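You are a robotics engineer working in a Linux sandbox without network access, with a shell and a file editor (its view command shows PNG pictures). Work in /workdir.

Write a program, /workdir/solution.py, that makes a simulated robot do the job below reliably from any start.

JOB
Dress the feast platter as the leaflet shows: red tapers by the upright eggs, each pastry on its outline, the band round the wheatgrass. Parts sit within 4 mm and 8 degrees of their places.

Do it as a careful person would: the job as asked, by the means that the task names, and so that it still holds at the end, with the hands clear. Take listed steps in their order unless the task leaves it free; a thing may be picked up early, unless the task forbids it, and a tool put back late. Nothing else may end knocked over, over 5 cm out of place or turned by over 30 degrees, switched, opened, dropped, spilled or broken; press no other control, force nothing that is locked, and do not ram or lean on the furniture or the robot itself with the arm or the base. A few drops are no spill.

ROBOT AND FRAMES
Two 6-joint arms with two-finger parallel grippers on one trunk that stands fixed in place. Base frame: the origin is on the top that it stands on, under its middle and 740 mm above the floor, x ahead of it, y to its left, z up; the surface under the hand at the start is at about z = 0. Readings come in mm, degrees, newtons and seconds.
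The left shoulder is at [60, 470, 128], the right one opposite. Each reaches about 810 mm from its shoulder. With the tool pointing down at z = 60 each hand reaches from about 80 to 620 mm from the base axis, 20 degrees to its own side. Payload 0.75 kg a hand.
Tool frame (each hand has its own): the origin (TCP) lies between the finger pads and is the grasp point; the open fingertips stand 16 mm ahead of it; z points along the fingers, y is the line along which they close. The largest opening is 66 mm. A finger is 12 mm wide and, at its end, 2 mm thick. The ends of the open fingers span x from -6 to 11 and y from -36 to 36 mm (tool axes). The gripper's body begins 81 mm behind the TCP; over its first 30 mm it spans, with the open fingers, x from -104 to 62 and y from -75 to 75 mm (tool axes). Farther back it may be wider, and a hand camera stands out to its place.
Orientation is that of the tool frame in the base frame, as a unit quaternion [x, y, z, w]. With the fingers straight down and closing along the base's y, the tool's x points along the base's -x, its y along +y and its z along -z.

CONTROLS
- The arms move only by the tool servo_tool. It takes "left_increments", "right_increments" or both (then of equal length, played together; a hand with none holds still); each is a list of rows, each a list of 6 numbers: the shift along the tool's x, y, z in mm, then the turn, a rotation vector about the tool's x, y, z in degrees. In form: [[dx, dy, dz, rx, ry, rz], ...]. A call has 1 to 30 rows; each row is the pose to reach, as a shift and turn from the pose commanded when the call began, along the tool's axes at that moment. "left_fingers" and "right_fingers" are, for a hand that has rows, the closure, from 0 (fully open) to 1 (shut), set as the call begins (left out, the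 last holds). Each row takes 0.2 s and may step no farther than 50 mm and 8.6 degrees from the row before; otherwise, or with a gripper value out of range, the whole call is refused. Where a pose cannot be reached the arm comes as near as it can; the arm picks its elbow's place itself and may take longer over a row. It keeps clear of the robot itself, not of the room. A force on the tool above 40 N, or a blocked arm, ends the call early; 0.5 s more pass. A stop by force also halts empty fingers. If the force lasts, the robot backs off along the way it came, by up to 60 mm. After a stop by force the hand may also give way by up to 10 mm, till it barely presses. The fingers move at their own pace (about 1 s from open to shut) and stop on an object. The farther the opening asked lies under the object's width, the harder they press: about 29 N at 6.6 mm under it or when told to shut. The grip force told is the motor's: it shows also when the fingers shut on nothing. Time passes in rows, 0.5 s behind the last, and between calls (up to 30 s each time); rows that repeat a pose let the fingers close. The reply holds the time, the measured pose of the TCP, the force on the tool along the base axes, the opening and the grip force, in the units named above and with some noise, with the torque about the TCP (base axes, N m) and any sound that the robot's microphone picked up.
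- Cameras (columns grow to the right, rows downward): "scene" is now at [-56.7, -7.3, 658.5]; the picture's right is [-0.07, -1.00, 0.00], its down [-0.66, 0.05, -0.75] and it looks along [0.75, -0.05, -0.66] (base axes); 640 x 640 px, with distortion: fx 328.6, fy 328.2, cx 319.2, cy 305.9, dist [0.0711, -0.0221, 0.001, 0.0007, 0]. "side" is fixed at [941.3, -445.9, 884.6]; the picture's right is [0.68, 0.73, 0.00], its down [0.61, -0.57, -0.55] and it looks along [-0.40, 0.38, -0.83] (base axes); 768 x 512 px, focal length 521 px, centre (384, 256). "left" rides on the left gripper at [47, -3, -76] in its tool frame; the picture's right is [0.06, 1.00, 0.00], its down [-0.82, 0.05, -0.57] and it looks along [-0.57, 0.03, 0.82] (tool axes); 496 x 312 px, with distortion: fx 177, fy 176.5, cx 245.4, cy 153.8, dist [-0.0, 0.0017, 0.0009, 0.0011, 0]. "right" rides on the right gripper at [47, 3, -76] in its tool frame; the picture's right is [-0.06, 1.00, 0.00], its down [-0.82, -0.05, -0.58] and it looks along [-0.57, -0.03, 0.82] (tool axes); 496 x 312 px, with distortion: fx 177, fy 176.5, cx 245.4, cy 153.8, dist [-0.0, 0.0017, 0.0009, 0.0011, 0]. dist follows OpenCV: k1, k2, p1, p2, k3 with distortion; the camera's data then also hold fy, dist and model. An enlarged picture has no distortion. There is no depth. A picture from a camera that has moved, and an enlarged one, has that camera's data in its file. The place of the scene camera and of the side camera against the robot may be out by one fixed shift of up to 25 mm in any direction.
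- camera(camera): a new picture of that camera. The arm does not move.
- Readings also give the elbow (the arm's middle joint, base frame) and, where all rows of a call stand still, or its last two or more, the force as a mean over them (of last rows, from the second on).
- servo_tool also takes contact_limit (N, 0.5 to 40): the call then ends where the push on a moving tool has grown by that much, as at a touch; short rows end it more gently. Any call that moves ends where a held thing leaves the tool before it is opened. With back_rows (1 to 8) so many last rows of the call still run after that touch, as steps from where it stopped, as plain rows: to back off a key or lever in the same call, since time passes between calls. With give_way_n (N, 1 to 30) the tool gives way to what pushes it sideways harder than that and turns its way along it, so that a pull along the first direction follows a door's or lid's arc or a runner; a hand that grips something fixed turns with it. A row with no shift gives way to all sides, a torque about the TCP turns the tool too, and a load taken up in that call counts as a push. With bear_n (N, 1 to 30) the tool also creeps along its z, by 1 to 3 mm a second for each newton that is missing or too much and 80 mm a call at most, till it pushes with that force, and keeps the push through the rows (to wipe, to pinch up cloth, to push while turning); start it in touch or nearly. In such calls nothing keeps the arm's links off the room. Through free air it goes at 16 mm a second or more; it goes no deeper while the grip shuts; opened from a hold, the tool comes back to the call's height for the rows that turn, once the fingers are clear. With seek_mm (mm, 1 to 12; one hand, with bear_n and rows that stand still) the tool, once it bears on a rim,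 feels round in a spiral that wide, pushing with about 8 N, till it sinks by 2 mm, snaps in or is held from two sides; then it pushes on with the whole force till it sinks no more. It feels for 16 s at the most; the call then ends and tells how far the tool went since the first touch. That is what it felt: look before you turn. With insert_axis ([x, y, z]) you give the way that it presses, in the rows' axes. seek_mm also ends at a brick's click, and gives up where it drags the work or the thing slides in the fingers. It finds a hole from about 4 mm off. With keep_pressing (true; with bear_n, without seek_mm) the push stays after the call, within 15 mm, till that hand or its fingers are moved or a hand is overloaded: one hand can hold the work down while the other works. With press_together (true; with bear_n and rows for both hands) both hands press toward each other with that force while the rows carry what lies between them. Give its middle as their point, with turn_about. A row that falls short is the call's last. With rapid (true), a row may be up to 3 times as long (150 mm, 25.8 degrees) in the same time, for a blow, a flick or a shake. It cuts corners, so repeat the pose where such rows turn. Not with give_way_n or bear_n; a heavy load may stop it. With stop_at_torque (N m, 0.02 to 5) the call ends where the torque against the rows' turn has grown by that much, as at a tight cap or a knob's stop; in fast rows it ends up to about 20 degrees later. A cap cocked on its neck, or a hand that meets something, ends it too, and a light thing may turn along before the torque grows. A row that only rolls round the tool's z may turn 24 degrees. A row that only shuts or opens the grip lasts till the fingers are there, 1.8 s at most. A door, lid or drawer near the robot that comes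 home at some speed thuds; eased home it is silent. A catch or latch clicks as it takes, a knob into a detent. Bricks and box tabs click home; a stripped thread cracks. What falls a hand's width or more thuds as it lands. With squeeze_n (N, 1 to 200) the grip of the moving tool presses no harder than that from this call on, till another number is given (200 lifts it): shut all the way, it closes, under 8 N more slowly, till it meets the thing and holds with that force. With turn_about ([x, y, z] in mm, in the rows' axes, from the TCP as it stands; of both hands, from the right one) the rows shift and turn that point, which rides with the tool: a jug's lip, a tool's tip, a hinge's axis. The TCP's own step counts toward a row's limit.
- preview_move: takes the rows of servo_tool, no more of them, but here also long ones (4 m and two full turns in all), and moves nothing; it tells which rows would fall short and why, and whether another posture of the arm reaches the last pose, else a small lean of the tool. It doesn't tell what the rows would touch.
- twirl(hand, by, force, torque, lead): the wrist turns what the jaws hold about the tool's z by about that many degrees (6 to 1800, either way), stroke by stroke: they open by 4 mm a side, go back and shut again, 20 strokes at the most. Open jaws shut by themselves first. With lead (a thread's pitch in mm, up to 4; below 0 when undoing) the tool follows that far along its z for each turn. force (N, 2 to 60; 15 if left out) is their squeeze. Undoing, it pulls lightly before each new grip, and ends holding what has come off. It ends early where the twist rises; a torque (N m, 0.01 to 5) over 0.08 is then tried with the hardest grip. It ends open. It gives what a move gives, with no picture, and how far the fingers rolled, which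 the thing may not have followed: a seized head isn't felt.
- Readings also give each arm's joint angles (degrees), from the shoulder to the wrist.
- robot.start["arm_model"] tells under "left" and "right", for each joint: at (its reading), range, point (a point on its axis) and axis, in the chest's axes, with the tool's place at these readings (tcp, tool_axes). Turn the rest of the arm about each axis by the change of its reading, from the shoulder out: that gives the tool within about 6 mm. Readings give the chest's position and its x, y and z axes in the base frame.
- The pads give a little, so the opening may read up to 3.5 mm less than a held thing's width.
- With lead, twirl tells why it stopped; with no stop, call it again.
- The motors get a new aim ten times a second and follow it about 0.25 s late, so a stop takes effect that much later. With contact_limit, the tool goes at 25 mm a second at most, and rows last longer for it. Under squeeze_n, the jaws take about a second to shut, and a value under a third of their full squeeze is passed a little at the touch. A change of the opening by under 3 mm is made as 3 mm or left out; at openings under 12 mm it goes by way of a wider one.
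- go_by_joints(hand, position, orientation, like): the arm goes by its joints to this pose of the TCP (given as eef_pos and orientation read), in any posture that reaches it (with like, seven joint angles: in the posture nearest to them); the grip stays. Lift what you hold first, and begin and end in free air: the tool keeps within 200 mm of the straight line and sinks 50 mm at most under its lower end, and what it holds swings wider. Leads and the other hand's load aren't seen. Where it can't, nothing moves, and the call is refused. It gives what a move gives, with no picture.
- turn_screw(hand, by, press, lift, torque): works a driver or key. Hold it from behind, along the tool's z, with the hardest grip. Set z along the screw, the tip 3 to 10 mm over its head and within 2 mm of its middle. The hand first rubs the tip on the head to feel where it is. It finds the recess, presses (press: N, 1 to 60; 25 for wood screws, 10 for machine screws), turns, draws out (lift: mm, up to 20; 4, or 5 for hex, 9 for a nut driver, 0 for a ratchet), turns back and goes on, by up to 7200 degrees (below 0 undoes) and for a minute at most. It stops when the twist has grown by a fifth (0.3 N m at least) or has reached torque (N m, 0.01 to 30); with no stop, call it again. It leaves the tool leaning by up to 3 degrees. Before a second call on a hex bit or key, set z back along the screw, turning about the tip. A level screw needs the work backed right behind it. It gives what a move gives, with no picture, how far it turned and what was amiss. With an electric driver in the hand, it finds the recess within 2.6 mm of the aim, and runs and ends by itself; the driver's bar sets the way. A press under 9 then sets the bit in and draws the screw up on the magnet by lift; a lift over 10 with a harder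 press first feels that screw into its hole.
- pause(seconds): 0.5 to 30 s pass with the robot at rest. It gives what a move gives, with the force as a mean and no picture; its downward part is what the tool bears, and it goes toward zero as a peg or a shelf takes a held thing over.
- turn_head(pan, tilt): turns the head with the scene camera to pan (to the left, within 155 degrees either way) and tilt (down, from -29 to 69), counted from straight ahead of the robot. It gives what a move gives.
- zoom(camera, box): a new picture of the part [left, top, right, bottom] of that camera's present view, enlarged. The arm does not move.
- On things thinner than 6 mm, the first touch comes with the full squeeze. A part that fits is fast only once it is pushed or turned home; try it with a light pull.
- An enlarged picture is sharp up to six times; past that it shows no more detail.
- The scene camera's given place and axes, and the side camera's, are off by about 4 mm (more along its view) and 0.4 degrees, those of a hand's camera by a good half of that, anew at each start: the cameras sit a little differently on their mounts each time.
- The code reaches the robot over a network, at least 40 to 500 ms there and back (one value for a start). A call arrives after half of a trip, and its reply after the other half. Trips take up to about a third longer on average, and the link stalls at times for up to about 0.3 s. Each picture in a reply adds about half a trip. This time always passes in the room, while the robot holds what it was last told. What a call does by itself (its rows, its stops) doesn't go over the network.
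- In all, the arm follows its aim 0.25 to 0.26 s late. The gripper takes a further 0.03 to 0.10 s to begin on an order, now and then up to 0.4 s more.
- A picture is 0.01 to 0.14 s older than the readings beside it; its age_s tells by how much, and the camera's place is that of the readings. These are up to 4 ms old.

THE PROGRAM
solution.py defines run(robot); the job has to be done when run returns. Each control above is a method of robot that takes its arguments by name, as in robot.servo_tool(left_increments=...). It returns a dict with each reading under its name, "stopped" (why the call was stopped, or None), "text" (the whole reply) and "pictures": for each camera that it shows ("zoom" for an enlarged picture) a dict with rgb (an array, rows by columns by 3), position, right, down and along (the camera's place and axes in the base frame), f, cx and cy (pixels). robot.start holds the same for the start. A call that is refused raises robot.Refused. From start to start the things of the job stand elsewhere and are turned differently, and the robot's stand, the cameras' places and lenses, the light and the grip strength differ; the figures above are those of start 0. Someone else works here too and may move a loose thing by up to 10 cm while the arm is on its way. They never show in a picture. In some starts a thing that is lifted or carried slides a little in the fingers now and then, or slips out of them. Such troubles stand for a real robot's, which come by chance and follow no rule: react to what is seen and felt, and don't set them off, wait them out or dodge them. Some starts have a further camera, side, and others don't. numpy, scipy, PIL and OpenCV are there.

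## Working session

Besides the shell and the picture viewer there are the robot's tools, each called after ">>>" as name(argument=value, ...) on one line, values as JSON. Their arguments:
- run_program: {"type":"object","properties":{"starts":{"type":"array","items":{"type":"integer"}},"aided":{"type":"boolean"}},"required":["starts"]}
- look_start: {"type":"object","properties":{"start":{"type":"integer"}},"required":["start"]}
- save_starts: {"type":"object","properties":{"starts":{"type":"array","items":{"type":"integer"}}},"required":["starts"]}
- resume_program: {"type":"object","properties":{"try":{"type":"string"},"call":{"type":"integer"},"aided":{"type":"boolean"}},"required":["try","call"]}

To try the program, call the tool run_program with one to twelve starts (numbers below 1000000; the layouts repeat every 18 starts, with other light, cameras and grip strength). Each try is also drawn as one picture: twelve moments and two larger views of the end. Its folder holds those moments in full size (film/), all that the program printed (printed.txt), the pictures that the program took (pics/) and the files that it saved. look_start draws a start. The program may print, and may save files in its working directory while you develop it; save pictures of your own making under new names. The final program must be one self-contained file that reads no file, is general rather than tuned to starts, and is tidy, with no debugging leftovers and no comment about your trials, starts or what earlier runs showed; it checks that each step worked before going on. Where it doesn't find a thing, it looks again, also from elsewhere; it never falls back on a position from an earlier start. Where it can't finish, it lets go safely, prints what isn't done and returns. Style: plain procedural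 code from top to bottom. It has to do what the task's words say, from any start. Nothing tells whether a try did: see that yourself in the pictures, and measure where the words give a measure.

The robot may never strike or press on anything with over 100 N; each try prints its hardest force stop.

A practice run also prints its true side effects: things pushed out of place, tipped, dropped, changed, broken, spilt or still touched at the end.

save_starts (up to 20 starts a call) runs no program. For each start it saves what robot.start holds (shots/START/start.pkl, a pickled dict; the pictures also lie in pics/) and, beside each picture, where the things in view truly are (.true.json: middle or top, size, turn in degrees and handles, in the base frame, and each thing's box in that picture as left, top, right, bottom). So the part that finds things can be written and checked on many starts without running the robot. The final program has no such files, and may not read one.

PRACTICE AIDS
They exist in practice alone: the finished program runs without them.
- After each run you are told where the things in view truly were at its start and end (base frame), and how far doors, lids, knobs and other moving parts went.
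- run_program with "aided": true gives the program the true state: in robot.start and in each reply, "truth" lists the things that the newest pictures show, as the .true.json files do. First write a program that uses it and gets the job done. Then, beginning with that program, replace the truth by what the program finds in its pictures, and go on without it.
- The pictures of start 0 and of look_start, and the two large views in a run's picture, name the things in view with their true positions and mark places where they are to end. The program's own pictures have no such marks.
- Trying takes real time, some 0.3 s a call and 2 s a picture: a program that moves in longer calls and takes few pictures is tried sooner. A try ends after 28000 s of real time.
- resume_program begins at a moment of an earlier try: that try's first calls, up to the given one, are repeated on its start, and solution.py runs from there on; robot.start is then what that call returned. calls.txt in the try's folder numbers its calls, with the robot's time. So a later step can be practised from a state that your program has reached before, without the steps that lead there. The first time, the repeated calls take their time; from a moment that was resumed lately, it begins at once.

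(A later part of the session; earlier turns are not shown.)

```bash
cd /workdir && cat src/p3c_world.py
```

```text
# ---------------------------------------------------------------- keeping track of the table

STRIPS = (-570, -430, -290, -150, -10, 110, 230, 360, 480)
# For a thing in a fitting: how high it sits, the height on it at which it is held, and its play there.
SEATS = {("egg", "cup"): (3.3, 25, 4), ("egg", "ring"): (2, 25, 0.6), ("band", "pot"): (36, 0, 2.5),
         ("pot", "collar"): (0, 3, 0.5), ("red taper", "socket"): (0, 7, 0.4), ("yellow taper", "socket"): (0, 7, 0.4)}
LIKENESS = {"pot": 0.27, "red taper": 0.5, "yellow taper": 0.47, "band": 0.36, "egg": 0.5, "pakhlava": 0.45,
            "shekerbura": 0.42, "platter": 0.4}


def ground(points, margin=0.0):
    """Height of the table, board or platter under the points."""
    height = np.where(norm(points[..., :2] - WORLD["platter"][:2, 3], axis=-1) < 163 + margin, FLOOR, 0.0)
    for board in WORLD["boards"]:
        inside = np.all(np.abs((points - board[:3, 3]) @ board[:3, :2]) < BOARD_HALF + margin, -1)
        height = np.where(inside, BOARD_TOP, height)
    return height


def table_edge():
    """How far ahead the table ends, judged by the boards."""
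    return min(board[0, 3] for board in WORLD["boards"]) + 230


def on_platter(pose, platter=None):
    return norm(pose[:2, 3] - (WORLD["platter"] if platter is None else platter)[:2, 3]) < 160


def scenery(*but):
    """All that stands on the table, but for the given things and those in a hand."""
    platter = WORLD["platter"]
    fittings = ([dict(kind="platter", pose=platter), dict(kind="collar", pose=platter)]
                + [dict(kind="ring", pose=platter @ turn("z", a) @ shift(122)) for a in (60, 180, 300)]
                + [dict(kind="socket", pose=platter @ turn("z", a) @ shift(65)) for a in range(0, 360, 60)])
    but += tuple(ARM[hand]["held"] for hand in HANDS)
    return [thing for thing in WORLD["fixed"] + fittings + WORLD["things"] if not any(thing is one for one in but)]


def placed_balls(kind, pose):
    return np.c_[apply(pose, KINDS[kind]["balls"][:, :3]), KINDS[kind]["balls"][:, 3]]


def obstacles(*but):
    return np.vstack([placed_balls(thing["kind"], thing["pose"]) for thing in scenery(*but)])


def seat(kind, pose):
    """Where the thing sits in a fitting: its point that is held there, where that belongs, and the play."""
    for other in scenery() if kind == "egg" or pose[2, 2] > 0.9 else ():
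        if (kind, other["kind"]) in SEATS:
            height, held_at, play = SEATS[kind, other["kind"]]
            place = apply(other["pose"], [0, 0, height + held_at])
            if norm((apply(pose, [0, 0, held_at]) - place)[:2]) < (13 if kind in ("egg", "band") else 8):
                return [0, 0, held_at], place, play
    return None


def downhill(kind, pose):
    """The way that the ground falls away under a pastry, or nothing where it is flat."""
    ring = circle(38, 0, 36)
    heights = ground(ring + pose[:3, 3])
    return heading(-heights @ ring) if kind in PASTRIES and np.ptp(heights) > 5 else None


def resting(kind, pose):
    if downhill(kind, pose) is not None:
        return pose
    fitting = seat(kind, pose)
    return shift(z=fitting[1][2] - apply(pose, fitting[0])[2] if fitting else -height_over_ground(kind, pose)) @ pose


def slid(view, kind, pose, rise):
    """The pose that lies so much higher and looks the same from this camera."""
    ray = middle_of(kind, pose) - view["pose"][:3, 3]
    return frame(ray * rise / min(ray[2], -1)) @ pose


def set_down(view, kind, pose):
    for _ in range(2):
        pose = slid(view, kind, pose, resting(kind, pose)[2, 3] - pose[2, 3])
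    return resting(kind, pose)


def flat_sight(view, kind, guesses, span, others=(), parts=None):
    return sight(view, kind, guesses, span, lambda pose: belief(kind, pose, [9, 9, 0.01, 0.01, 0.01, 4]), others, parts)


def find_furniture(robot):
    """Find the leaflet's stand and both boards, and with them the holders, cups and tea things."""
    found = []
    for kind, x, y, yaws in (("leaflet", 290, 0, range(-30, 31, 2)), ("board", 490, 290, range(-10, 11)),
                             ("board", 490, -350, range(-10, 11))):
        for span in (110, 220):
            view = look(robot, "scene", around((x - 100 * (kind == "leaflet"), y), 150 + span))
            seen = flat_sight(view, kind, [shift(x, y) @ turn("z", yaw) for yaw in yaws], span, found[:1])
            if seen["agreement"] > 0.25:
                break
        else:
            raise Trouble(f"the {kind} was not found")
        found.append(seen)
    leaflet, left, right = (seen["pose"] for seen in found)
    WORLD["boards"] = [left, right]
    WORLD["fixed"] = ([dict(kind="leaflet", pose=leaflet), dict(kind="tea things", pose=left)]
                      + [dict(kind="cup", pose=right @ shift(100, y, BOARD_TOP)) for y in (-78, 0, 78)]
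                      + [dict(kind="holder", pose=right @ shift(x, y - 1, BOARD_TOP))
                         for x in (-114, -61) for y in (-75, 0, 75)])


def leanings(view, kind, pose):
    """The pose, or for a pastry by a board's edge the ways that it may lie on, against or beside the board."""
    way, found = downhill(kind, pose), []
    if way is None:
        return [pose]
    level = frame(pose[:3, 3]) @ turn("z", heading(pose[:3, 0]))
    askew = wrap(way - heading(WORLD["boards"][0][:3, 0]), 90)
    slopes = itertools.product((way - askew, way)[:1 + (abs(askew) > 12)], (9, 18, 27), [0])
    for way, tilt, lowest in [(0, 0, BOARD_TOP), (0, 0, 0), *slopes]:
        lean = spun(kind, level, [tilt], turn("z", way)[:3, :3], "y")[0]
        lean = slid(view, kind, lean, lowest - apply(lean, KINDS[kind]["body"])[:, 2].min())
        if (ground(lean[:3, 3], 3 if lowest else -5) > FLOOR) == (lowest > 0):
            found.append(lean)
    return found or [pose]


def resting_belief(kind, pose):
    """What is expected of a thing that rests somewhere about this pose."""
    if downhill(kind, pose) is not None:
        return belief(kind, pose, [8, 8, 1.5, 4, 4, 15])
    if seat(kind, pose):
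        (point, place, play), rough = seat(kind, pose), belief(kind, pose, [8, 8, 8, 4, 4, 15])
        return lambda trial: np.r_[rough(trial), (apply(trial, point) - place) / [play, play, 0.7]]
    tilt = 1.0 if pose[2, 2] > 0.999 and not on_platter(pose) else 4.0
    return belief(kind, pose, [8, 8, 8, tilt, tilt, 15], resting=True)


def resting_sight(view, kind, guesses, span, others):
    return sight(view, kind, [set_down(view, kind, guess) for guess in guesses], span,
                 lambda pose: resting_belief(kind, set_down(view, kind, pose)), others)


def convincing(seen, share=1.0, visible=0.25):
    return seen["agreement"] > share * LIKENESS[seen["kind"]] and seen["visible"] > visible and seen["colouring"] > 0.5


def spun(kind, pose, angles, axes=np.eye(3), axis="z"):
    """The pose turned about its middle by each of the angles."""
    pivot = frame(middle_of(kind, pose), axes)
    return [pivot @ turn(axis, angle) @ inv(pivot) @ pose for angle in angles]


def attitudes(kind, fallen):
    """The ways a thing may rest."""
    if kind in PASTRIES:
        return [turn("z", yaw) for yaw in range(0, 180 if kind == "pakhlava" else 360, 15)]
    lying = [turn("z", yaw) @ turn("y", {"egg": 101, "pot": 97}.get(kind, 90))
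             for yaw in range(0, 360, 10 if "taper" in kind else 20)]
    return [np.eye(4)] + lying * (fallen or kind == "egg")


def missing(kind):
    return KINDS[kind]["count"] - sum(thing["kind"] == kind for thing in WORLD["things"])


def overlaps(kind, pose, allowed):
    """Whether a thing at this pose would lie inside one that is known."""
    mine = placed_balls(kind, pose)
    for other in WORLD["things"]:
        if norm(other["pose"][:3, 3] - pose[:3, 3]) < 130 and {kind, other["kind"]} != {"pot", "band"}:
            theirs = placed_balls(other["kind"], other["pose"])
            if np.min(norm(mine[:, None, :3] - theirs[:, :3], axis=-1) - mine[:, 3:] - theirs[:, 3]) < -allowed:
                return True
    return False


def framed(view, kind, pose):
    return not hidden(view, apply(pose, KINDS[kind]["body"]), []).any()


def admit(seen):
    """Add a sighting to the things known, unless it is weak, lies inside another or has proved false before."""
    kind, pose = seen["kind"], seen["pose"]
    false = any(kind == its and norm(middle_of(kind, pose) - place) < 9 for its, place in WORLD["mirages"])
    weak = not convincing(seen, 0.82 + 0.18 * on_platter(pose) + 0.3 * ramp(seen["visible"], 0.6, 0.25))
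    if not missing(kind) or weak or false or overlaps(kind, pose, 5.5):
        return False
    WORLD["things"].append(seen)
    return True


def search(view, kind, centres, fallen):
    """Add the things of this kind that show near the centres and are not known yet."""
    tint = KINDS[kind]["parts"][0]["tint"]
    level = [shift(z=7 - apply(pose, KINDS[kind]["body"])[:, 2].min()) @ pose for pose in attitudes(kind, fallen)]
    poses = [frame([*centre, 0] - middle_of(kind, pose) * [1, 1, 0]) @ pose for centre in centres for pose in level]
    rough = candidates(view, [piece for piece in KINDS[kind]["parts"] if piece["normals"] is None], poses, 65, 1.5,
                       [thing for thing in WORLD["things"] if KINDS[thing["kind"]]["parts"][0]["tint"] is tint])
    rough = [pose for pose in rough[:400] if framed(view, kind, pose)]
    failures = 0
    while rough and missing(kind) and failures < 4:
        alike = [norm(middle_of(kind, pose) - middle_of(kind, rough[0])) < 14 for pose in rough]
        here, rough = list(itertools.compress(rough, alike)), [pose for pose, same in zip(rough, alike) if not same]
        if overlaps(kind, here[0], 8):
            continue
        if kind in PASTRIES:
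            tries = [(spun(kind, lean, range(0, 180 if kind == "pakhlava" else 360, 6), lean[:3, :3]), 13)
                     for lean in leanings(view, kind, here[0])]
        else:
            tries = [(spun(kind, pose, (0, -7, 7)), 5) for upright in (True, False)
                     for pose in [pose for pose in here if (pose[2, 2] > 0.7) == upright][:2]]
        sightings = [resting_sight(view, kind, guesses, span, scenery()) for guesses, span in tries]
        failures += not admit(max(sightings, key=lambda seen: seen["agreement"] + 0.12 * seen["pose"][2, 2]))


def forget(thing):
    WORLD["things"] = [other for other in WORLD["things"] if other is not thing]


def recheck(view):
    """Confirm, follow or forget each known thing that the picture should show.

    What was once seen to sit in its fitting on the platter stays there as long as its colours show.
    """
    for thing in [thing for thing in scenery() if thing["kind"] in LOOSE]:
        kind, pose, others = thing["kind"], thing["pose"], scenery(thing)
        bodies = blockers(view, kind, pose, others)
        edges = framed(view, kind, pose) and all_edges(view, pose, KINDS[kind]["parts"], 1.2, bodies)
        if not edges or edges["clear"].mean() < 0.3:
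            continue
        borne, thing["view"] = agreement(edges, pose), view
        shows = on_platter(pose) and colouring(view, kind, pose, others) > 0.5
        if borne < 1.3 * LIKENESS[kind] and not (shows and thing.get("seated")):
            seen = resting_sight(view, kind, spun(kind, pose, (0, -6, 6)), 8, others)
            if convincing(seen, 0.9) and seen["agreement"] > borne + 0.12:
                thing.update(seen)
            elif borne < 0.55 * LIKENESS[kind] and edges["clear"].mean() > 0.45 and not (shows and in_place(thing)):
                forget(thing)
        thing["seated"] = kind not in PASTRIES and in_place(thing)


def move_platter(pose):
    for thing in scenery():
        if thing["kind"] in LOOSE and on_platter(thing["pose"]):
            thing["pose"] = pose @ inv(WORLD["platter"]) @ thing["pose"]
    WORLD["platter"] = pose


def find_platter(robot, wide=True):
    """Follow the platter, with what lies on it; returns the picture, or nothing where it is not found nearby."""
    for span, yaws in ((10, (0, -3, 3)), (140, range(-56, 57, 4)))[:1 + wide]:
        for _ in range(2):
            before = WORLD["platter"]
            view = look(robot, "scene", around(before[:3, 3], 165 + span, 0, 60))
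            others = [thing for thing in scenery() if thing["kind"] != "platter"]
            seen = flat_sight(view, "platter", spun("platter", before, yaws), span, others)
            if seen["agreement"] < LIKENESS["platter"] * (0.6 if span > 10 else 1):
                break
            move_platter(shift(*seen["pose"][:2, 3], FLOOR) @ turn("z", heading(seen["pose"][:3, 0])))
            if span == 10:
                return view
            span, yaws = 10, (0, -3, 3)
    if wide:
        raise Trouble("the platter was not found")
    return None


def survey(robot, everywhere=False):
    """Check the platter and the side of the table that is worked from next; look all over for whatever is missing."""
    views, boards = {}, np.mean([board[0, 3] for board in WORLD["boards"]])

    def strip(x, y):
        if (x, y) not in views:
            views[x, y] = look(robot, "scene", box([x - 200, x + 200], [y - 105, y + 105], [0, 100]))
            recheck(views[x, y])
        return views[x, y]

    view = find_platter(robot)
    recheck(view)
    for kind, slot in open_slots(filter(missing, LOOSE)):
        admit(resting_sight(view, kind, [WORLD["platter"] @ slot], 0, scenery()))
    for thing in WORLD["things"]:
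        if not on_platter(thing["pose"]) and (everywhere or thing["kind"] in next_step()):
            x = boards + (35 if thing["pose"][0, 3] > boards - 135 else -130)
            strip(x, min(STRIPS, key=lambda y: abs(y - thing["pose"][1, 3]) - 60 * ((x, y) in views)))
    for (x, fallen), kind in itertools.product(((35, False), (35, True), (-130, True)), LOOSE):
        home = 300 if KINDS[kind]["hand"] == "left" else -350
        for y in sorted(STRIPS, key=lambda y: abs(y - home)):
            if missing(kind) and abs(y - home) < 500 and (everywhere or kind in next_step() or not fallen):
                search(strip(boards + x, y), kind, box(boards + x + np.array([-150, -40, 70, 170]), [y - 40, y + 40],
                                                       [0])[:, :2], fallen)


def look_around(robot, kind):
    """Search from above with the hands' cameras for what the scene camera does not show."""
    home = 300 if KINDS[kind]["hand"] == "left" else -350
    for y, x in itertools.product(sorted(range(-460, 430, 220), key=lambda y: abs(y - home))[:4], (120, -100)):
        hand, spot = HANDS[y < 0], np.array([WORLD["home"][0, 3] + x, y, 0])
        outward = unit((spot - SHOULDER[hand]) * [1, 1, 0])
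        above = within_reach(hand, pointing_down(spot - 130 * outward + [0, 0, 210], heading(outward)))
        if missing(kind) and travel(robot, hand, above, must=False):
            search(look(robot, hand, around(spot, 150)), kind, box(*(spot[:2, None] + [-55, 55]), [0])[:, :2], True)
            travel(robot, hand, PARK[hand])


def inspect(robot, hand, thing):
    """Refine a resting thing's pose with the hand's camera; trouble where it is not there."""
    kind, pose, others = thing["kind"], thing["pose"], scenery(thing)
    view = look(robot, hand, around(middle_of(kind, pose), KINDS[kind]["radius"] + 8, 0, 2 * middle_of(kind, pose)[2]))
    families = [spun(kind, lean, (0, -6, 6)) for way in spun(kind, pose, (0, 180)[:1 + (kind == "shekerbura")])
                for lean in leanings(thing["view"], kind, way)]
    if kind == "egg":
        ways = [set_down(thing["view"], kind, frame(middle_of(kind, pose) - middle_of(kind, way)) @ way)
                for way in attitudes(kind, True)]
        families += [ways[:1], ways[1:]]
    best = (-np.inf, None, None)
    for guesses in families:
        close = resting_sight(view, kind, guesses, 9, others)
        far = resting_sight(thing["view"], kind, [close["pose"]], 9, others)
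        apart = norm(middle_of(kind, close["pose"]) - middle_of(kind, far["pose"]))
        score = close["agreement"] + far["agreement"] - apart / 12
        if convincing(close, 0.85) and apart < 7 and score > best[0]:
            best = (score, close, far)
    if best[1] is None:
        forget(thing)
        WORLD["mirages"].append((kind, middle_of(kind, pose)))
        raise Trouble(f"the {kind} is no longer where it was")
    thing["pose"] = merged(kind, [seen for seen in best[1:] if convincing(seen, 0.85)],
                           resting_belief(kind, resting(kind, best[1]["pose"])), hand)


def merged(kind, sightings, surprise, trusted):
    """One pose from the sightings of a hand's camera and of the scene camera, true to the trusted one."""
    slack = [0.25 if seen["view"]["camera"] == trusted else 0.8 for seen in sightings]
    pose = sightings[0]["pose"]
    for reach in (12, 4, 2):
        pose = adjust(kind, pose, [seen["edges"] for seen in sightings], surprise, reach, slack)
    return pose


FIRM, SLACK = [1, 0.7, 1, 1, 1.2, 1.5], [3, 1, 3, 2, 6, 3]


def sight_held(view, kind, poses, span, doubt, grip):
    return sight(view, kind, poses, span, lambda rough: belief(kind, rough, doubt, grip[:3, :3]), scenery())


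def support(sightings):
    """The share of all visible outline that the pictures bear out."""
    return np.average([seen["agreement"] for seen in sightings], weights=[seen["visible"] + 0.01 for seen in sightings])


def has_slid(robot, hand, measure):
    """Look whether the held thing has moved in the fingers and, if asked, measure how it sits there."""
    thing, grip = ARM[hand]["held"], tool(hand)
    kind, pose, pivot = thing["kind"], grip @ thing["in_hand"], grip @ frame(PAD)
    span = middle_of(kind, pose) + (KINDS[kind]["radius"] + 6) * box(*[(-0.8, 0.8)] * 3)
    views = [look(robot, camera, span) for camera in (("scene",) if kind == "pot" else (hand, "scene")[:1 + measure])]
    sightings, slid = [sight_held(view, kind, [pose], 0, FIRM, grip) for view in views], False
    if support(sightings) < 1.3 * LIKENESS[kind] and sightings[0]["visible"] > 0.3:
        guesses = [pivot @ turn("y", angle) @ inv(pivot) @ pose for angle in sorted(range(-42, 43, 6), key=abs)]
        guesses += spun(kind, pose, range(-48, 49, 6), pose[:3, :3]) if kind in PASTRIES else []
        first = max((sight_held(views[0], kind, guesses[:count], reach, SLACK, grip) for count, reach in ((3, 5), (99, 16))),
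                    key=lambda seen: seen["agreement"] * min(seen["visible"], sightings[0]["visible"]))
        again = [first] + [sight_held(view, kind, [first["pose"]], 5, SLACK, grip) for view in views[1:]]
        if convincing(first, 0.85) and support(again) > support(sightings) + (0.12 if measure else 0.28):
            sightings, slid = again, True
    sightings = [seen for seen in sightings if convincing(seen, 0.7, 0.15)]
    if sightings and measure:
        pose = merged(kind, sightings, belief(kind, pose, SLACK if slid else FIRM, grip[:3, :3]), "scene")
    thing["pose"], thing["in_hand"] = pose, inv(grip) @ pose
    return slid
```

```bash
cd /workdir && cat src/p2_see.py src/p5_calib.py && cat dev/hook_log.py dev/lib.py dev/ed.py build.sh
```

```text
# ---------------------------------------------------------------- pictures

def given_pose(picture):
    axes = np.array([picture["right"], picture["down"], picture["along"]], float).T
    return frame(picture["position"], Rotation.from_matrix(axes).as_matrix())


def camera_pose(camera):
    return WORLD["scene"] if camera == "scene" else tool(camera) @ ARM[camera]["mount"]


def project(view, points):
    local = apply(inv(view["pose"]), points)
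    return local[..., :2] / np.maximum(local[..., 2:], 1) * view["f"] + view["centre"]


def rays(view, pixels):
    local = (np.asarray(pixels, float) - view["centre"]) / view["f"]
    return unit(np.concatenate([local, np.ones(local.shape[:-1] + (1,))], -1) @ view["pose"][:3, :3].T)


def at_height(view, pixels, height):
    """The points at that height which the pixels show."""
    ray, eye = rays(view, pixels), view["pose"][:3, 3]
    return eye + ray * (height - eye[2]) / np.minimum(ray[..., 2:], -1e-3)


def sample(image, pixels):
    """Interpolated values at the pixels, not-a-number outside the picture."""
    flat = pixels.reshape(-1, 2).astype(np.float32) - 0.5
    grid = np.pad(flat, ((0, 1000 - len(flat) % 1000), (0, 0))).reshape(-1, 1000, 2)
    values = cv2.remap(image, grid[..., 0], grid[..., 1], cv2.INTER_LINEAR, borderValue=(np.nan,) * 4)
    return values.reshape((-1,) + image.shape[2:])[:len(flat)].reshape(pixels.shape[:-1] + image.shape[2:])


def look(robot, camera, points=None):
    """An enlarged picture that takes in the given points, or the whole view."""
    lens = LENS[camera]
    size = np.array(lens["rgb"].shape[1::-1], float)
    middle, part = size / 2, 1.0
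    if points is not None:
        local = apply(inv(camera_pose(camera)), points)
        flat = np.clip(local[:, :2] / np.maximum(local[:, 2:], 10), -1.6, 1.6)
        k1, k2 = np.asarray(lens.get("dist", (0, 0)))[:2]
        square = np.sum(flat ** 2, 1, keepdims=True)
        pixels = np.clip(flat * (1 + k1 * square + k2 * square ** 2) * lens["f"] + [lens["cx"], lens["cy"]], 0, size)
        part = np.clip(np.max(np.ptp(pixels, axis=0) / size), 1 / 6, 1)
        middle = np.clip((pixels.min(0) + pixels.max(0)) / 2, part * size / 2, size - part * size / 2)
    box = np.r_[middle - part * size / 2, middle + part * size / 2].round().astype(int).tolist()
    return as_view(camera, robot.zoom(camera=camera, box=box)["pictures"]["zoom"])


def as_view(camera, picture):
    view = dict(camera=camera, image=picture["rgb"].astype(np.float32) * LENS[camera]["gain"], f=picture["f"],
                centre=np.array([picture["cx"], picture["cy"]]), pose=WORLD["scene"], arms=arm_bodies(camera))
    if camera != "scene":
        view["q"] = link_angles(camera, given_pose(picture) @ inv(ARM[camera]["given_mount"]))
        view["tool"] = tool_at(camera, view["q"])
        view["pose"] = view["tool"] @ ARM[camera]["mount"]
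    return view


def around(centre, radius, low=0.0, high=0.0):
    """Points that span an upright cylinder, to aim a picture at."""
    return np.vstack([circle(radius, low, 12), circle(radius, high, 12)]) + [centre[0], centre[1], 0]


def top_view(view, centre, half, height, scale):
    """The picture laid flat at a height: columns run along x, rows along y."""
    ticks = np.arange(-half, half + scale / 2, scale)
    x, y = np.meshgrid(centre[0] + ticks, centre[1] + ticks)
    return sample(view["image"], project(view, np.stack([x, y, np.full(x.shape, height)], -1)))


def edge_points(corners, spacing):
    """Points along a closed anticlockwise outline, and its outward normals there."""
    points, normals = [], []
    for a, b in zip(corners, np.roll(corners, -1, 0)):
        count = max(1, int(norm(b - a) / spacing))
        points += [a + (b - a) * (k + 0.5) / count for k in range(count)]
        normals += [unit(np.r_[b[1] - a[1], a[0] - b[0], np.zeros(len(a) - 2)])] * count
    return np.array(points), np.array(normals)


def peak_offset(score, offsets):
    """Where each row of scores peaks, between the samples, and how high."""
    k = np.argmax(score[:, 1:-1], 1) + 1
    before, top, after = (score[np.arange(len(k)), k + n] for n in (-1, 0, 1))
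    nudge = np.clip(0.5 * (before - after) / np.minimum(before - 2 * top + after, -1e-6), -1, 1)
    return offsets[k] + nudge * (offsets[1] - offsets[0]), top, k


# ---------------------------------------------------------------- the platter

FLOOR = 5.0
DIAMOND_MARK = np.array([[86.2, 0, 0], [122, -21.8, 0], [157.8, 0, 0], [122, 21.8, 0]])
MOON_MARK = np.array([[105.6 + 39 * np.cos(a), 37.3 * np.sin(a), 0] for a in np.radians(np.arange(-90, 91, 7.5))])
MARKS = ([apply(turn("z", a), DIAMOND_MARK) for a in range(30, 360, 60)]
         + [apply(turn("z", a), MOON_MARK) for a in range(0, 360, 120)])
MARK_POINTS, MARK_NORMALS = (np.vstack(part) for part in zip(*[edge_points(mark, 2.5) for mark in MARKS]))


def warmth(colours):
    """Nought on white and grey, high on copper."""
    return (colours[..., 0] - colours[..., 2]) / (colours[..., 0] + colours[..., 2] + 10)


def mark_edges(view, platter, reach):
    """Find the white outlines' edges near where they are expected."""
    points, normals = apply(platter, MARK_POINTS), MARK_NORMALS @ platter[:3, :3].T
    pixels = project(view, points)
    along = unit(project(view, points + np.cross([0, 0, 0.5], normals)) - pixels)
    across = along[:, ::-1] * [1, -1]
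    across *= np.sign(np.sum(across * (project(view, points + 0.5 * normals) - pixels), 1))[:, None]
    offsets = np.arange(-reach - 3, reach + 3.01, 0.5)
    colours = np.nan_to_num(sample(view["image"], pixels[:, None] + across[:, None] * offsets[:, None]))
    warm, lit = warmth(colours), colours[..., 0] > 45
    step = warm[:, 12:] - warm[:, :-12]
    fitting = (warm[:, :-12] < 0.2) & (step > 0.09) & lit[:, :-12] & lit[:, 12:]
    drop = colours[:, 5:-7, 2] - colours[:, 7:-5, 2]
    found, strength, k = peak_offset(drop * cv2.dilate(np.uint8(fitting), np.ones((1, 3))), offsets[6:-6])
    good = (strength > 12) & fitting[np.arange(len(k)), k]
    glare = colours[np.arange(len(k)), k + 12, 2] / (colours[np.arange(len(k)), k, 2] + 1)
    return good, pixels + across * found[:, None], across, np.clip(glare, 0, 1.2)


def fit_marks(view, platter, spread, reaches):
    """Adjust the platter's pose to one picture; returns it, its information and the edges that agree."""
    start, bias = platter, np.zeros(3)
    prior = np.diag(1 / np.r_[spread, 0.3, 0.3, 1.0] ** 2)
    for reach in reaches:
        good, found, across, glare = mark_edges(view, platter, reach)
        if good.sum() < 12:
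            return start, prior[:6, :6], 0
        for _ in range(3):
            def misfit(change):
                wider, blur, shine = bias + change[6:]
                pixels = project(view, apply(platter @ from_row(change[:6]), MARK_POINTS + wider * MARK_NORMALS))
                return (np.sum((pixels - found) * across, 1) + blur + shine * glare)[good]
            error, slope = jacobian(misfit, 9)
            weight = 1 / (0.3 * (1 + (4 * error / reach) ** 2)) ** 2
            information = slope.T @ (slope * weight[:, None]) + prior
            gone = np.r_[to_row(inv(start) @ platter), bias]
            change = -np.linalg.solve(information, slope.T @ (weight * error) + prior @ gone)
            platter, bias = platter @ from_row(change[:6]), bias + change[6:]
    return platter, inv(inv(information)[:6, :6]), int(np.sum(np.abs(error) < 0.8))


def search_platter(view, centre, half, yaws):
    """The platter's rough pose, by matching its pattern over a wide area."""
    image = np.nan_to_num(top_view(view, centre, half + 180, FLOOR, 3))
    lit, warm = np.float32(image[..., 0] > 45), np.clip(warmth(image), 0.03, 0.55)
    weight = cv2.GaussianBlur(lit, (0, 0), 9) + 1e-3
    flat = lit * (cv2.GaussianBlur(warm * lit, (0, 0), 9) / weight - warm)
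    flat /= np.sqrt(cv2.GaussianBlur(flat ** 2, (0, 0), 9) / weight) + 0.05
    best = (-np.inf, None)
    for yaw in yaws:
        pattern = np.zeros((121, 121), np.float32)
        cv2.circle(pattern, (60, 60), 59, 0.4, -1)
        cv2.circle(pattern, (60, 60), 55, -0.4, -1)
        for mark in MARKS:
            cv2.fillPoly(pattern, [np.int32((apply(turn("z", yaw), mark)[:, :2] / 3 + 60) * 16)], 1.0, shift=4)
        _, score, _, at = cv2.minMaxLoc(cv2.matchTemplate(flat, pattern, cv2.TM_CCORR))
        if score > best[0]:
            best = (score, shift(*(np.asarray(centre[:2]) - half + 3 * np.array(at)), FLOOR) @ turn("z", yaw))
    return best[1]


def balance(camera, view, platter):
    """Set the camera's colour gains so that the outlines come out an even white."""
    colours = sample(view["image"], project(view, apply(platter, MARK_POINTS - 5 * MARK_NORMALS)))
    colours = colours[(warmth(colours) < 0.25) & (colours[:, 0] > 60)]
    LENS[camera]["gain"] = LENS[camera]["gain"] * np.float32(200 / np.median(colours, 0))


def level_world(robot):
    """Find the platter and correct the scene camera's pose so that the platter lies level on the table."""
    centre = np.array([510.0, 0])
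    for half in (180, 300):
        view = look(robot, "scene", around(centre, half + 150))
        platter = search_platter(view, centre, half, range(-60, 60, 3))
        view = look(robot, "scene", around(platter[:3, 3], 185))
        platter, _, count = fit_marks(view, platter, [10, 10, 20, 1, 1, 3], (16, 10, 6, 3))
        if count > 150:
            break
    else:
        raise Trouble("the platter was not found")
    balance("scene", view, platter)
    view = look(robot, "scene", around(platter[:3, 3], 170))
    platter = fit_marks(view, platter, [10, 10, 20, 1, 1, 3], (4, 2, 2))[0]
    level = shift(*platter[:2, 3], FLOOR) @ turn("z", heading(platter[:3, 0]))
    WORLD.update(scene=level @ inv(platter) @ WORLD["scene"], platter=level)


# ---------------------------------------------------------------- calibrating the arms

PARK = {hand: pointing_down([260, -520 * SIDE[hand], 260]) for hand in HANDS}
VIEWPOINTS = np.array([[-14, 28, 48, -29, 95, -64], [-7, -4, 110, 9, 34, -118], [-8, 22, 84, -39, 30, -70],
                       [-18, 39, 51, 38, 101, -30], [-35, 2, 114, 60, 53, -11], [-6, 22, 72, 10, 98, 16],
                       [-2, 22, 85, 46, 33, 74], [-13, 49, 36, 48, 80, 134], [-43, 11, 89, 41, 72, 156]], float)
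ARM_DOUBT = np.r_[[3] * 6, 15, 15, 3, 0.6, 0.6, 0.6, 1.5, 1.5, 5, 0.25, 0.25, 0.25]


def take_stock(robot):
    for store in (ARM, LENS, WORLD):
        store.clear()
    for camera in ("scene",) + HANDS:
        LENS[camera] = dict(robot.start["pictures"][camera], gain=np.ones(3, np.float32))
    WORLD.update(scene=given_pose(LENS["scene"]), platter=shift(510, 0, FLOOR), things=[], boards=[], fixed=[],
                 mirages=[], abandoned=[], doubt=0, step=(), finished=False)
    for hand in HANDS:
        ARM[hand] = dict(sent=reading_pose(robot.start, hand), held=None, lag=np.c_[np.zeros(6), -SAG, FRICTION],
                         lag_spread=np.tile(np.diag([0.1, 0.2, 0.1]) ** 2, (6, 1, 1)),
                         given_mount=inv(reading_pose(robot.start, hand)) @ given_pose(LENS[hand]))
        set_errors(hand, np.zeros(18))
    note(robot.start)


def set_errors(hand, errors):
    ARM[hand].update(offsets=errors[:6], mount=ARM[hand]["given_mount"] @ from_row(errors[12:]),
                     base=frame(SHOULDER[hand]) @ from_row(errors[6:12]) @ frame(-SHOULDER[hand]))


def fit_arm(hand, sightings):
    """Fit joint offsets, base and camera mount to the platter poses seen; returns each sighting's misfit."""
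    errors, trust = np.zeros(18), np.ones(len(sightings))

    def misfit(change):
        set_errors(hand, errors + change)
        return np.concatenate([root @ to_row(inv(seen) @ inv(tool_at(hand, q) @ ARM[hand]["mount"]) @ WORLD["platter"])
                               for q, seen, root in sightings])

    for turn_of_fit in range(7):
        error, slope = jacobian(misfit, 18)
        sizes = norm(error.reshape(-1, 6), axis=1)
        if turn_of_fit > 2:
            trust = 1 / (1 + (sizes / 4) ** 2)
        weight = np.repeat(trust, 6)
        errors = errors - np.linalg.solve(slope.T @ (slope * weight[:, None]) + np.diag(ARM_DOUBT ** -2.0),
                                          slope.T @ (weight * error) + errors / ARM_DOUBT ** 2)
    set_errors(hand, errors)
    return sizes


def sight_platter(robot, hand, first):
    """The platter's pose in the hand camera, or nothing where too little of it shows."""
    platter = WORLD["platter"]
    view = look(robot, hand, around(platter[:3, 3], 220 if first else 175))
    yaw = heading(platter[:3, 0])
    guesses = [platter, search_platter(view, platter[:3, 3], 75, yaw + np.arange(-12, 13, 2))]
    fits = [fit_marks(view, guess, [20, 20, 20, 5, 5, 5], (16, 12, 8, 6, 4, 3, 2)) for guess in guesses]
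    seen, information, count = max(fits, key=lambda fit: fit[2])
    if count < 120:
        return []
    if first:
        balance(hand, view, seen)
    spread = 9 * inv(information) + np.diag([0.15] * 3 + [0.04] * 3) ** 2
    return [(view["q"], inv(view["pose"]) @ seen, np.linalg.cholesky(inv(spread)).T)]


def calibrate(robot, hand):
    """Look at the platter from many postures to learn where this hand truly is."""
    for _ in range(3):
        sightings, before = [], WORLD["platter"]
        facing = SIDE[hand] * heading(before[:3, 3] - SHOULDER[hand])
        for viewpoint in VIEWPOINTS:
            q = viewpoint + [min(facing, 52), 0, 0, 0, 0, 0] - ARM[hand]["offsets"]
            if travel(robot, hand, tool_at(hand, q), must=False):
                sightings += sight_platter(robot, hand, not sightings)
            if sightings:
                sizes = fit_arm(hand, sightings)
        travel(robot, hand, PARK[hand])
        find_platter(robot)
        if sightings and np.sum(sizes < 4) >= 5 and norm(to_row(inv(before) @ WORLD["platter"])) < 1.5:
            return
    raise Trouble(f"the {hand} arm could not be calibrated")

import pickle,time,functools,traceback
np.set_printoptions(precision=1,suppress=True,linewidth=200)
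_S=dict(calls=0,pics=0,truth=None,off=np.zeros(3),force=0,t=0)
_NAME={'wheatgrass pot':'pot','red band':'band','feast egg':'egg','saffron pakhlava':'pakhlava','red taper':'red taper','yellow taper':'yellow taper','copper feast platter':'platter'}
_W={}; _T0=time.time(); _MOVES=[]
_LOG=open('log.txt','w')
def log(*a): print('%4d/%3d %4.0fs'%(_S['calls'],_S['pics'],_S['t']),*a,file=_LOG,flush=True)
class _Robot:
    def __init__(s,r): s.r=r; s.start=r.start; s.Refused=r.Refused
    def __getattr__(s,n):
        def f(**k):
            if n=='servo_tool' and _S.get('dump'): pass
            t0=time.time(); rep=getattr(s.r,n)(**k); _W[n]=_W.get(n,0)+time.time()-t0; _S['calls']+=1; _S['pics']+=n=='zoom'
            if rep.get('truth'): _S['truth']=rep['truth']
            if 'time' in rep: _S['t']=rep['time']; _S['rep']={a:b for a,b in rep.items() if a not in('pictures','truth')}
            if rep.get('stopped'): log('STOPPED',rep['stopped'])
            _S['text']=rep.get('text','')
            if n=='servo_tool' and ('short' in _S['text'] or 'reach' in _S['text']): log('TEXT',_S['text'][:300])
            if 'heard' in rep.get('text','') or 'sound' in rep.get('text',''): log('SOUND',[l for l in rep['text'].split('\n') if 'heard' in l or 'sound' in l])
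            return rep
        return f
def _true(thing):
    if not _S['truth']: return ''
    c=[t for t in _S['truth'] if _NAME.get(t['name'],t['name'])==thing['kind']]
    m=middle_of(thing['kind'],thing['pose'])
    if not c: return ''
    t=min(c,key=lambda t:norm(np.array(t['centre'])+_S['off']-m)); e=m-np.array(t['centre'])-_S['off']
    return ' err %s tilt %.0f/%s'%(e,angle_between(thing['pose'][:3,2],[0,0,1]),t.get('tilt')) if norm(e)<40 else ''
def _wrap(name,after=None,before=None):
    f=globals()[name]
    def g(*a,**k):
        pre=before(*a,**k) if before else None
        r=f(*a,**k)
        if after: after(r,pre,*a,**k)
        return r
    globals()[name]=g
def _lv(r,pre,robot):
    if robot.start.get('truth'): _S['off']=np.r_[WORLD['platter'][:2,3]-robot.start['truth'][0]['centre'][:2],0]
    log('platter',WORLD['platter'][:2,3],'off',_S['off'])
_wrap('level_world',_lv)
_wrap('calibrate',lambda r,p,robot,h:log('calibrated',h,ARM[h]['offsets']))
def _lean(T): return angle_between(T[:3,2],[0,0,-1])
_wrap('plan_move',lambda r,p,h,t,g:log(' plan',t['kind'],t['pose'][:3,3],'None' if r is None else ('lean %.0f %.0f open %s %s final %d'%(_lean(r['take']),_lean(r['put']),r['opening'],r['release'],r['final']),np.array(r['cost']).T.round(1).tolist())))
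_wrap('inspect',lambda r,p,robot,h,t:log(' inspect change',to_row(inv(p)@t['pose']),_true(t)),lambda robot,h,t:t['pose'])
def _fh(r,p,robot,h,m):
    t=ARM[h]['held']; d=t['in_hand']@inv(p)
    log('  held','SLID' if r else '',_S.pop('seen',''),'gap %.1f'%ARM[h]['gap'],'moved',middle_of(t['kind'],t['in_hand'])-middle_of(t['kind'],p),to_row(d)[3:],_true(t))
_wrap('has_slid',_fh,lambda robot,h,m:(_S.pop('seen',0),ARM[h]['held']['in_hand'])[1])
_wrap('sight_held',lambda x,p,*a:_S.update(seen=_S.get('seen','')+' %s%.2f/%.1f'%(x['view']['camera'][0],x['agreement'],x['visible'])))
_wrap('fingers',lambda r,p,robot,g,*a,**k:log('  fingers',{h:(round(float(g[h]),1),ARM[h]['gap'],_S['rep'][h+'_finger_force']) for h in g}))
_wrap('settle',lambda r,p,robot,h,*a,**k:log('  settle',r,'n',_S['calls']-p,'F',np.array(_S['rep'][h+'_contact_force'])),lambda *a,**k:_S['calls'])
def _lo(r,p,robot,h,goal,height,exp):
    t=ARM[h]['held']; log('  lower',height,r,t['pose'][:3,3]-goal[:3,3]-[0,0,height],'%.1f deg'%misplacement(t['kind'],t['pose'],goal)[1])
_wrap('lower',_lo)
def _fp(r,p,robot,*a):
    d=to_row(inv(p)@WORLD['platter'])[[0,1,5]]
    if norm(d)>0.5: log('  platter moved',d)
_wrap('find_platter',_fp,lambda *a:WORLD['platter'])
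def _st(r,p,robot,a,g):
    log(' stroke %.0f got %.1f centre'%(a,r),WORLD['platter'][:2,3]-p[:2,3],[(round(heading(apply(p@g[h],PAD)-p[:3,3])%360),round(_lean(g[h]))) for h in HANDS])
_wrap('stroke',_st,lambda *a:WORLD['platter'])
def _sv(r,p,robot,*a):
    out=[]
    for t in WORLD['things']:
        if on_platter(t['pose']):
            d,a=min(misplacement(t['kind'],t['pose'],WORLD['platter']@s) for s in SLOTS[t['kind']]); out.append('%s %.1f/%.0f'%(t['kind'][:3],d,a))
    log('survey missing',{k:missing(k) for k in LOOSE if missing(k)},'|',' '.join(out))
    _snap()
_wrap('survey',_sv)
def _snap():
    def bare(t): return {k:v for k,v in t.items() if k not in('view','edges')}
    pickle.dump(dict(ARM={h:dict(ARM[h],held=None) for h in HANDS},WORLD=dict(WORLD,things=[bare(t) for t in WORLD['things']]),LENS={k:dict(v,rgb=np.zeros(v['rgb'].shape[:2]+(0,))) for k,v in LENS.items()},off=_S['off']),open('state%04d.pkl'%_S['calls'],'wb'))
_wrap('advance',None,lambda robot,k:log('ADVANCE',k,'doubt %.1f'%WORLD['doubt']))
_wrap('plan_nudge',lambda r,p,h,t:r and log(' NUDGE',t['kind'],t['pose'][:3,3],'yaw %.0f'%heading(t['pose'][:3,0]),'->',r['after'][:3,3],'yaw %.0f'%heading(r['after'][:3,0]),'tip',apply(r['push'][0],FINGERTIP),apply(r['push'][-1],FINGERTIP),'lean %.0f'%_lean(r['take'])))
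_wrap('admit',lambda r,p,s:r and _S['calls']>150 and log(' admit',s['kind'],s['pose'][:3,3],'yaw %.0f tilt %.0f a %.2f'%(heading(s['pose'][:3,0]),angle_between(s['pose'][:3,2],[0,0,1]),s['agreement'])))
_wrap('look_around',None,lambda robot,k:log('LOOK AROUND',k))
def print(*a,_p=print,**k):
    _p(*a,**k)
    if not k: log('PRINT',*a)
def _pl(r,p,robot,poses,**k):
    for h in poses: _MOVES.append((_S['calls'],h,_S.get('in','')=='settle',len(poses[h]),*p[h],link_angles(h,ARM[h]['sent']),ARM[h]['q'],ARM[h]['lag'].copy(),ARM[h]['held'] is not None))
_wrap('play',_pl,lambda robot,poses,**k:{h:(link_angles(h,ARM[h]['sent']),ARM[h]['q']) for h in poses})
_wrap('settle',lambda *a,**k:_S.update({'in':''}),lambda *a,**k:_S.update({'in':'settle'}))
_wrap('route',lambda r,p,h,g,o,b,load:load is not None and log('  route','None' if r is None else '%d rows top %.0f'%(len(r),max(tool_at(h,q)[2,3] for q in r))))
def _pack(v):
    v=dict(v); g=LENS[v['camera']]['gain']; v['gain']=g; v['png']=cv2.imencode('.png',np.uint8(np.clip(np.round(v.pop('image')/g),0,255)),[cv2.IMWRITE_PNG_COMPRESSION,1])[1]; return v
_VIEWS=[]
_wrap('look',lambda r,p,*a,**k:_VIEWS.append(r))
def _record(name):
    f=globals()[name]
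    def g(robot,*a,**k):
        def bare(t): return {k:(_pack(v) if k=='view' else v) for k,v in t.items() if k!='edges' and (k!='view' or any(t is x for x in a))}
        idx=lambda t:None if t is None else [i for i,x in enumerate(WORLD['things']) if x is t][0]
        d=pickle.dumps(dict(ARM={h:dict(ARM[h],held=idx(ARM[h]['held'])) for h in HANDS},WORLD=dict(WORLD,things=[bare(t) for t in WORLD['things']]),args=[('thing',idx(x)) if isinstance(x,dict) else x for x in a],off=_S['off']))
        n=len(_VIEWS); c=_S['calls']
        try: return f(robot,*a,**k)
        finally:
            pickle.dump(dict(state=d,views=[_pack(v) for v in _VIEWS[n:]],truth=_S['truth'],name=name),open('rec%04d_%s.pkl'%(c,name),'wb'))
            if name!='find_platter': _VIEWS.clear()
    globals()[name]=g
for _n in ('has_slid','inspect','survey','find_platter'): _record(_n)
_run=run
def run(robot):
    try: _run(_Robot(robot))
    except Exception: log(traceback.format_exc()); raise
    finally: log('END wall %.0f'%(time.time()-_T0),{k:round(v) for k,v in _W.items()}); pickle.dump(_MOVES,open('moves.pkl','wb')); pickle.dump(_S['truth'],open('truth.pkl','wb'))
import sys,pickle,time,glob,json,os; sys.path[:0]=['/workdir/dev','/workdir']
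import numpy as np
SRC=''.join(open(f).read() for f in sorted(glob.glob('/workdir/src/p*.py')))
exec(compile(SRC,'SRC','exec'))
open('/tmp/SRC.py','w').write(SRC)
from base import unpack
from mont import mont
np.set_printoptions(precision=1,suppress=True,linewidth=190)
class R: pass
DATA={0:'006_start0',1:'006_start1',**{s:'009_start%d'%s for s in (3,5,6,7,8,9,11,13,15,17)}}
def view_of(v):
    v=dict(v); v['image']=cv2.imdecode(v['png'],1).astype(np.float32)*v['gain']
    if 'arms' not in v: v['arms']=[FINGER_FACES@inv(v['tool']@np.diag([1,k,1,1])@shift(y=33)) for k in (1,-1)] if 'tool' in v else []
    return v
def refloor(views=()):
    for k,v in dict(mirages=[],abandoned=[],doubt=0,home=WORLD['platter']).items(): WORLD.setdefault(k,v)
    D=shift(z=FLOOR-WORLD['platter'][2,3])
    if D[2,3]==0: return
    WORLD['platter']=D@WORLD['platter']; WORLD['scene']=D@WORLD['scene']
    for h in HANDS: ARM[h]['base']=D@ARM[h]['base']
    for t in WORLD.get('things',[]):
        if on_platter(t['pose']): t['pose']=D@t['pose']
    for v in list(views)+[t['view'] for t in WORLD.get('things',[]) if 'view' in t]:
        v['pose']=D@v['pose']; v['arms']=[p@inv(D) for p in v['arms']]
        if 'tool' in v: v['tool']=D@v['tool']
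def load(s):
    d=pickle.load(open('/workdir/runs/%s/data.pkl'%DATA[s],'rb'))
    for k,st in (('ARM',ARM),('WORLD',WORLD),('LENS',LENS)): st.clear(); st.update(d[k])
    d['scene']=[view_of(v) for v in d['scene']]; d['hand']=[(n,c,view_of(v)) for n,c,v in d['hand']]
    refloor(d['scene']+[x[2] for x in d['hand']])
    return d
def bgr(v,k=1): 
    im=np.uint8(np.clip(np.nan_to_num(v['image'] if isinstance(v,dict) else v),0,255))[...,::-1].copy()
    return im if k==1 else cv2.resize(im,None,fx=k,fy=k,interpolation=cv2.INTER_CUBIC)
def dots(im,px,k=1,col=(0,255,0),r=1):
    for p in np.asarray(px).reshape(-1,2):
        if np.all(np.abs(p)<5000): cv2.circle(im,tuple(np.int32((p*k-.5)*16)),int(r*16),col,-1,cv2.LINE_AA,4)
    return im
def show(v,things,centre,half=45,size=300,edges=None):
    c=np.array(centre,float); sc=v['f']/norm(c-v['pose'][:3,3]); k=size/(2*half*sc); p0=project(v,c)-half*sc
    im=cv2.warpAffine(bgr(v),np.array([[k,0,(.5-p0[0])*k-.5],[0,k,(.5-p0[1])*k-.5]]),(size,size),flags=cv2.INTER_CUBIC)
    for t in things:
        for p in KINDS[t['kind']]['parts'] or [part(KINDS[t['kind']]['body'],None,40)]: dots(im,outline(v,t['pose'],p,p['count'])[1]-p0,k,(255,255,0),.9)
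    if edges: dots(im,edges['pixels'][edges['strength']>.3]-p0,k,(0,255,0),.7)
    return im
def inview(v,c,m=20):
    p=project(v,np.array(c,float)); return np.all(p>m) and np.all(p<np.array(v['image'].shape[1::-1])-m) and apply(inv(v['pose']),c)[2]>30
def log(*a): pass
def furnish(d):
    global look
    keep=look; seq=iter([d['scene'][4],d['scene'][2],d['scene'][3]]*3); look=lambda *a,**k: next(seq)
    WORLD.update(fixed=[],things=[]); find_furniture(None); look=keep
    for h in HANDS: ARM[h]['held']=None
NAME={'wheatgrass pot':'pot','red band':'band','feast egg':'egg','saffron pakhlava':'pakhlava','red taper':'red taper','yellow taper':'yellow taper'}
def replay(path):
    """restore the state of a recorded call; look() then serves its views"""
    global look
    r=pickle.load(open(path,'rb')); d=pickle.loads(r['state'])
    ARM.clear(); ARM.update(d['ARM']); WORLD.clear(); WORLD.update(d['WORLD'])
    for t in WORLD['things']:
        if 'view' in t: t['view']=view_of(t['view'])
    for h in HANDS:
        if ARM[h]['held'] is not None: ARM[h]['held']=WORLD['things'][ARM[h]['held']]
    r['args']=[WORLD['things'][a[1]] if isinstance(a,tuple) else a for a in d['args']]; r['off']=d['off']
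    r['views']=[view_of(v) for v in r['views']]; refloor(r['views'])
    def look(robot,camera,points=None):
        c=[v for v in r['views'] if v['camera']==camera]
        if points is None or len(c)==1: return c[0]
        m=np.mean(points,0); return min(c,key=lambda v:norm(project(v,m)-np.array(v['image'].shape[1::-1])/2))
    return r
def truth_of(r,thing):
    c=[t for t in r['truth'] or [] if NAME.get(t['name'])==thing['kind']]; m=middle_of(thing['kind'],thing['pose'])
    return min(c,key=lambda t:norm(np.array(t['centre'])+r['off']-m)) if c else None
def sub(p,a,b):
    p='/workdir/'+p; s=open(p).read(); assert s.count(a)==1,(p,s.count(a),a); open(p,'w').write(s.replace(a,b))
def between(p,a,b,new):
    p='/workdir/'+p; s=open(p).read(); i=s.index(a); j=s.index(b,i) if b else len(s); open(p,'w').write(s[:i]+new+s[j:])
#!/bin/sh
# build.sh [hook ...]: solution.py = src/p*.py + hooks
cd /workdir; cat src/p*.py > solution.py; for h in "$@"; do cat dev/$h.py >> solution.py; done; python3 -m py_compile solution.py && wc -l solution.py
```

```bash
cd /workdir && cat dev/t_plan.py dev/t_nudge.py | head -70; diff <(sed -n 1,45p src_016/p6_plan.py) <(sed -n 1,45p src/p6_plan.py); cat dev/brief.sh dev/seg.sh dev/ctx.sh
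```

```text
exec(open('/workdir/dev/lib.py').read())
W=pickle.load(open('dev/worlds18.pkl','rb'))
def setup(s):
    d=pickle.load(open('/workdir/runs/009_start3/data.pkl','rb')) if not ARM else None
    if d: ARM.update(d['ARM']); LENS.update(d['LENS'])
    import copy; WORLD.clear(); WORLD.update(copy.deepcopy(W[s]))
    for h in HANDS: ARM[h]['held']=None; ARM[h]['offsets']=np.zeros(6); ARM[h]['base']=np.eye(4); ARM[h]['q']=joints_for(h,PARK[h])
def lean(T): return angle_between(T[:3,2],[0,0,-1])
if __name__=='__main__':
  for s in map(int,sys.argv[1:]):
    setup(s); print('start',s)
    for kinds in STEPS:
        h=KINDS[kinds[0]]['hand']
        for n in range(20):
            sl=open_slots(kinds)
            if not sl: break
            balls=obstacles(); t0=time.time()
            es=[ease(h,k,WORLD['platter']@x,balls) for k,x in sl]
            if min(es)>4:
                k,x=sl[0]; a=heading(SHOULDER[h]-WORLD['platter'][:3,3])-heading((WORLD['platter']@x)[:3,3]-WORLD['platter'][:3,3])
                move_platter(WORLD['platter']@turn('z',a)); print('  turn',np.round(es,1)); continue
            kind=sl[np.argmin(es)][0]; goals=[WORLD['platter']@x for (k,x),e in zip(sl,es) if k==kind and e<=4]
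            T=[t for t in WORLD['things'] if t['kind']==kind and not in_place(t)]
            if not T: break
            t=min(T,key=lambda t:ease(h,kind,t['pose'],obstacles(t))); t1=time.time()
            p=plan_move(h,t,goals); t2=time.time()
            if p is None: print('  NO PLAN',kind,t['pose'][:3,3]); t['pose']=goals[0]; continue
            if len(p['cost'])>2 or sum(c[0] for c in p['cost'])+p['cost'][0][1]>5 or t2-t0>2: print('  ',kind,'d%.0f'%norm((t['pose'][:3,3]-SHOULDER[h])[:2]),'lean %.0f %.0f'%(lean(p['take']),lean(p['put'])),p['opening'],p['release'],np.array(p['cost']).T.round(1).tolist(),'%.1fs %.1fs'%(t1-t0,t2-t1))
            t['pose']=p['goal']
__name__='x'; exec(open('/workdir/dev/t_plan.py').read())
for s in map(int,sys.argv[1:]):
    setup(s); refloor()
    if s==10:
        for t in WORLD['things']:
            if t['kind']=='shekerbura' and t['pose'][0,3]>690: t['pose']=frame([697.5,208.9,6])@turn('z',-15)@turn('y',23)@turn('z',178)
    for kind in PASTRIES:
        T=[t for t in WORLD['things'] if t['kind']==kind]
        while T:
            E=[ease('left',kind,t['pose'],obstacles(t)) for t in T]; k=int(np.argmin(E)); t=T.pop(k)
            if E[k]>3.5:
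                t0=time.time(); n=plan_nudge('left',t); P=t['pose']; out=heading(P[:3,3]-SHOULDER['left'])
                print(s,kind[:3],P[:3,3],'d%.0f rel %.0f tilt %.0f ease %.1f'%(norm((P[:3,3]-SHOULDER['left'])[:2]),wrap(heading(P[:3,0])-out),angle_between(P[:3,2],[0,0,1]),E[k]),end=' ')
                if n:
                    A=n['after']; tips=np.array([apply(p,FINGERTIP) for p in n['push']])
                    print('-> %s turn %.0f ease %.1f | veer %.0f len %.0f lean %.0f z %.0f..%.0f'%(A[:3,3]-P[:3,3],wrap(heading(A[:3,0])-heading(P[:3,0])),ease('left',kind,A,obstacles(t)),wrap(heading(tips[-1]-tips[0])-out),norm(tips[-1]-tips[0]),lean(n['take']),tips[0,2],tips[-1,2]),end=' ')
                print('%.1fs edge %.0f'%(time.time()-t0,table_edge()),flush=True)
            forget(t)
16,17c16,17
< def pastry_grips(x, yaws, skews, wall):
<     """Square, low grips are best; others reach a pastry that lies awkwardly. Above its wall it slopes away."""
---
> def pastry_grips(x, yaws, wall):
>     """Low, level grips are best; others reach a pastry that lies awkwardly. Above its wall it slopes away."""
21,23c21,22
<         grips += [(low_grip(x, tips, yaw + skew, pitch, roll),
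<                    (skew / 22) ** 2 + (roll / 9) ** 2 + (tips > 5) + 2 * ramp(beyond, -3, 1))
<                   for yaw, skew, pitch in itertools.product(yaws, skews, range(-56, 57, 8)) if beyond < 1]
---
>         grips += [(low_grip(x, tips, yaw, pitch, roll), (roll / 9) ** 2 + (tips > 5) + 2 * ramp(beyond, -3, 1))
>                   for yaw, pitch in itertools.product(yaws, range(-55, 56, 5)) if beyond < 1]
45c44,45
<     "pakhlava": handling(pastry_grips(0, (-31, 31), (0, -14, 14, -28, 28), 17), 180, 3, (35, 9, 1.5)),
---
>     "pakhlava": handling(pastry_grips(0, (-31, 31), 17), 180, 3, (35, 9, 1.5)),
>     "shekerbura": handling(pastry_grips(2.8, (-90, 90), 11.5), 360, 3, (35, 9, 1.5)),
#!/bin/sh
# brief.sh RUN : condensed log
grep -E "NUDGE|admit|LOOK|ADVANCE|stroke|PRINT|TEXT|SLID|STOPPED|SOUND|False|None$|END|final 0|lower .* (False)" /workdir/runs/$1/log.txt | cut -c1-170
#!/bin/sh
# seg.sh RUN FROM TO : log lines between two call numbers
awk -v a=$2 -v b=$3 '$1+0>=a && $1+0<=b' /workdir/runs/$1/log.txt | sed -E 's/(survey missing [^|]*)\|.*(.{70})$/\1|..\2/; s/ +/ /g; s/; the commanded pose is now the measured one//' | cut -c1-${4:-190}
#!/bin/sh
# ctx.sh RUN PATTERN BEFORE AFTER
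grep -v -E "route|ADVANCE" /workdir/runs/$1/log.txt | grep -B$3 -A$4 -E "$2" | sed -E 's/(survey missing [^|]*)\|.*/\1/; s/ +/ /g; s/; the commanded pose is now the measured one//; s/stopped in row/row/' | cut -c1-170
```

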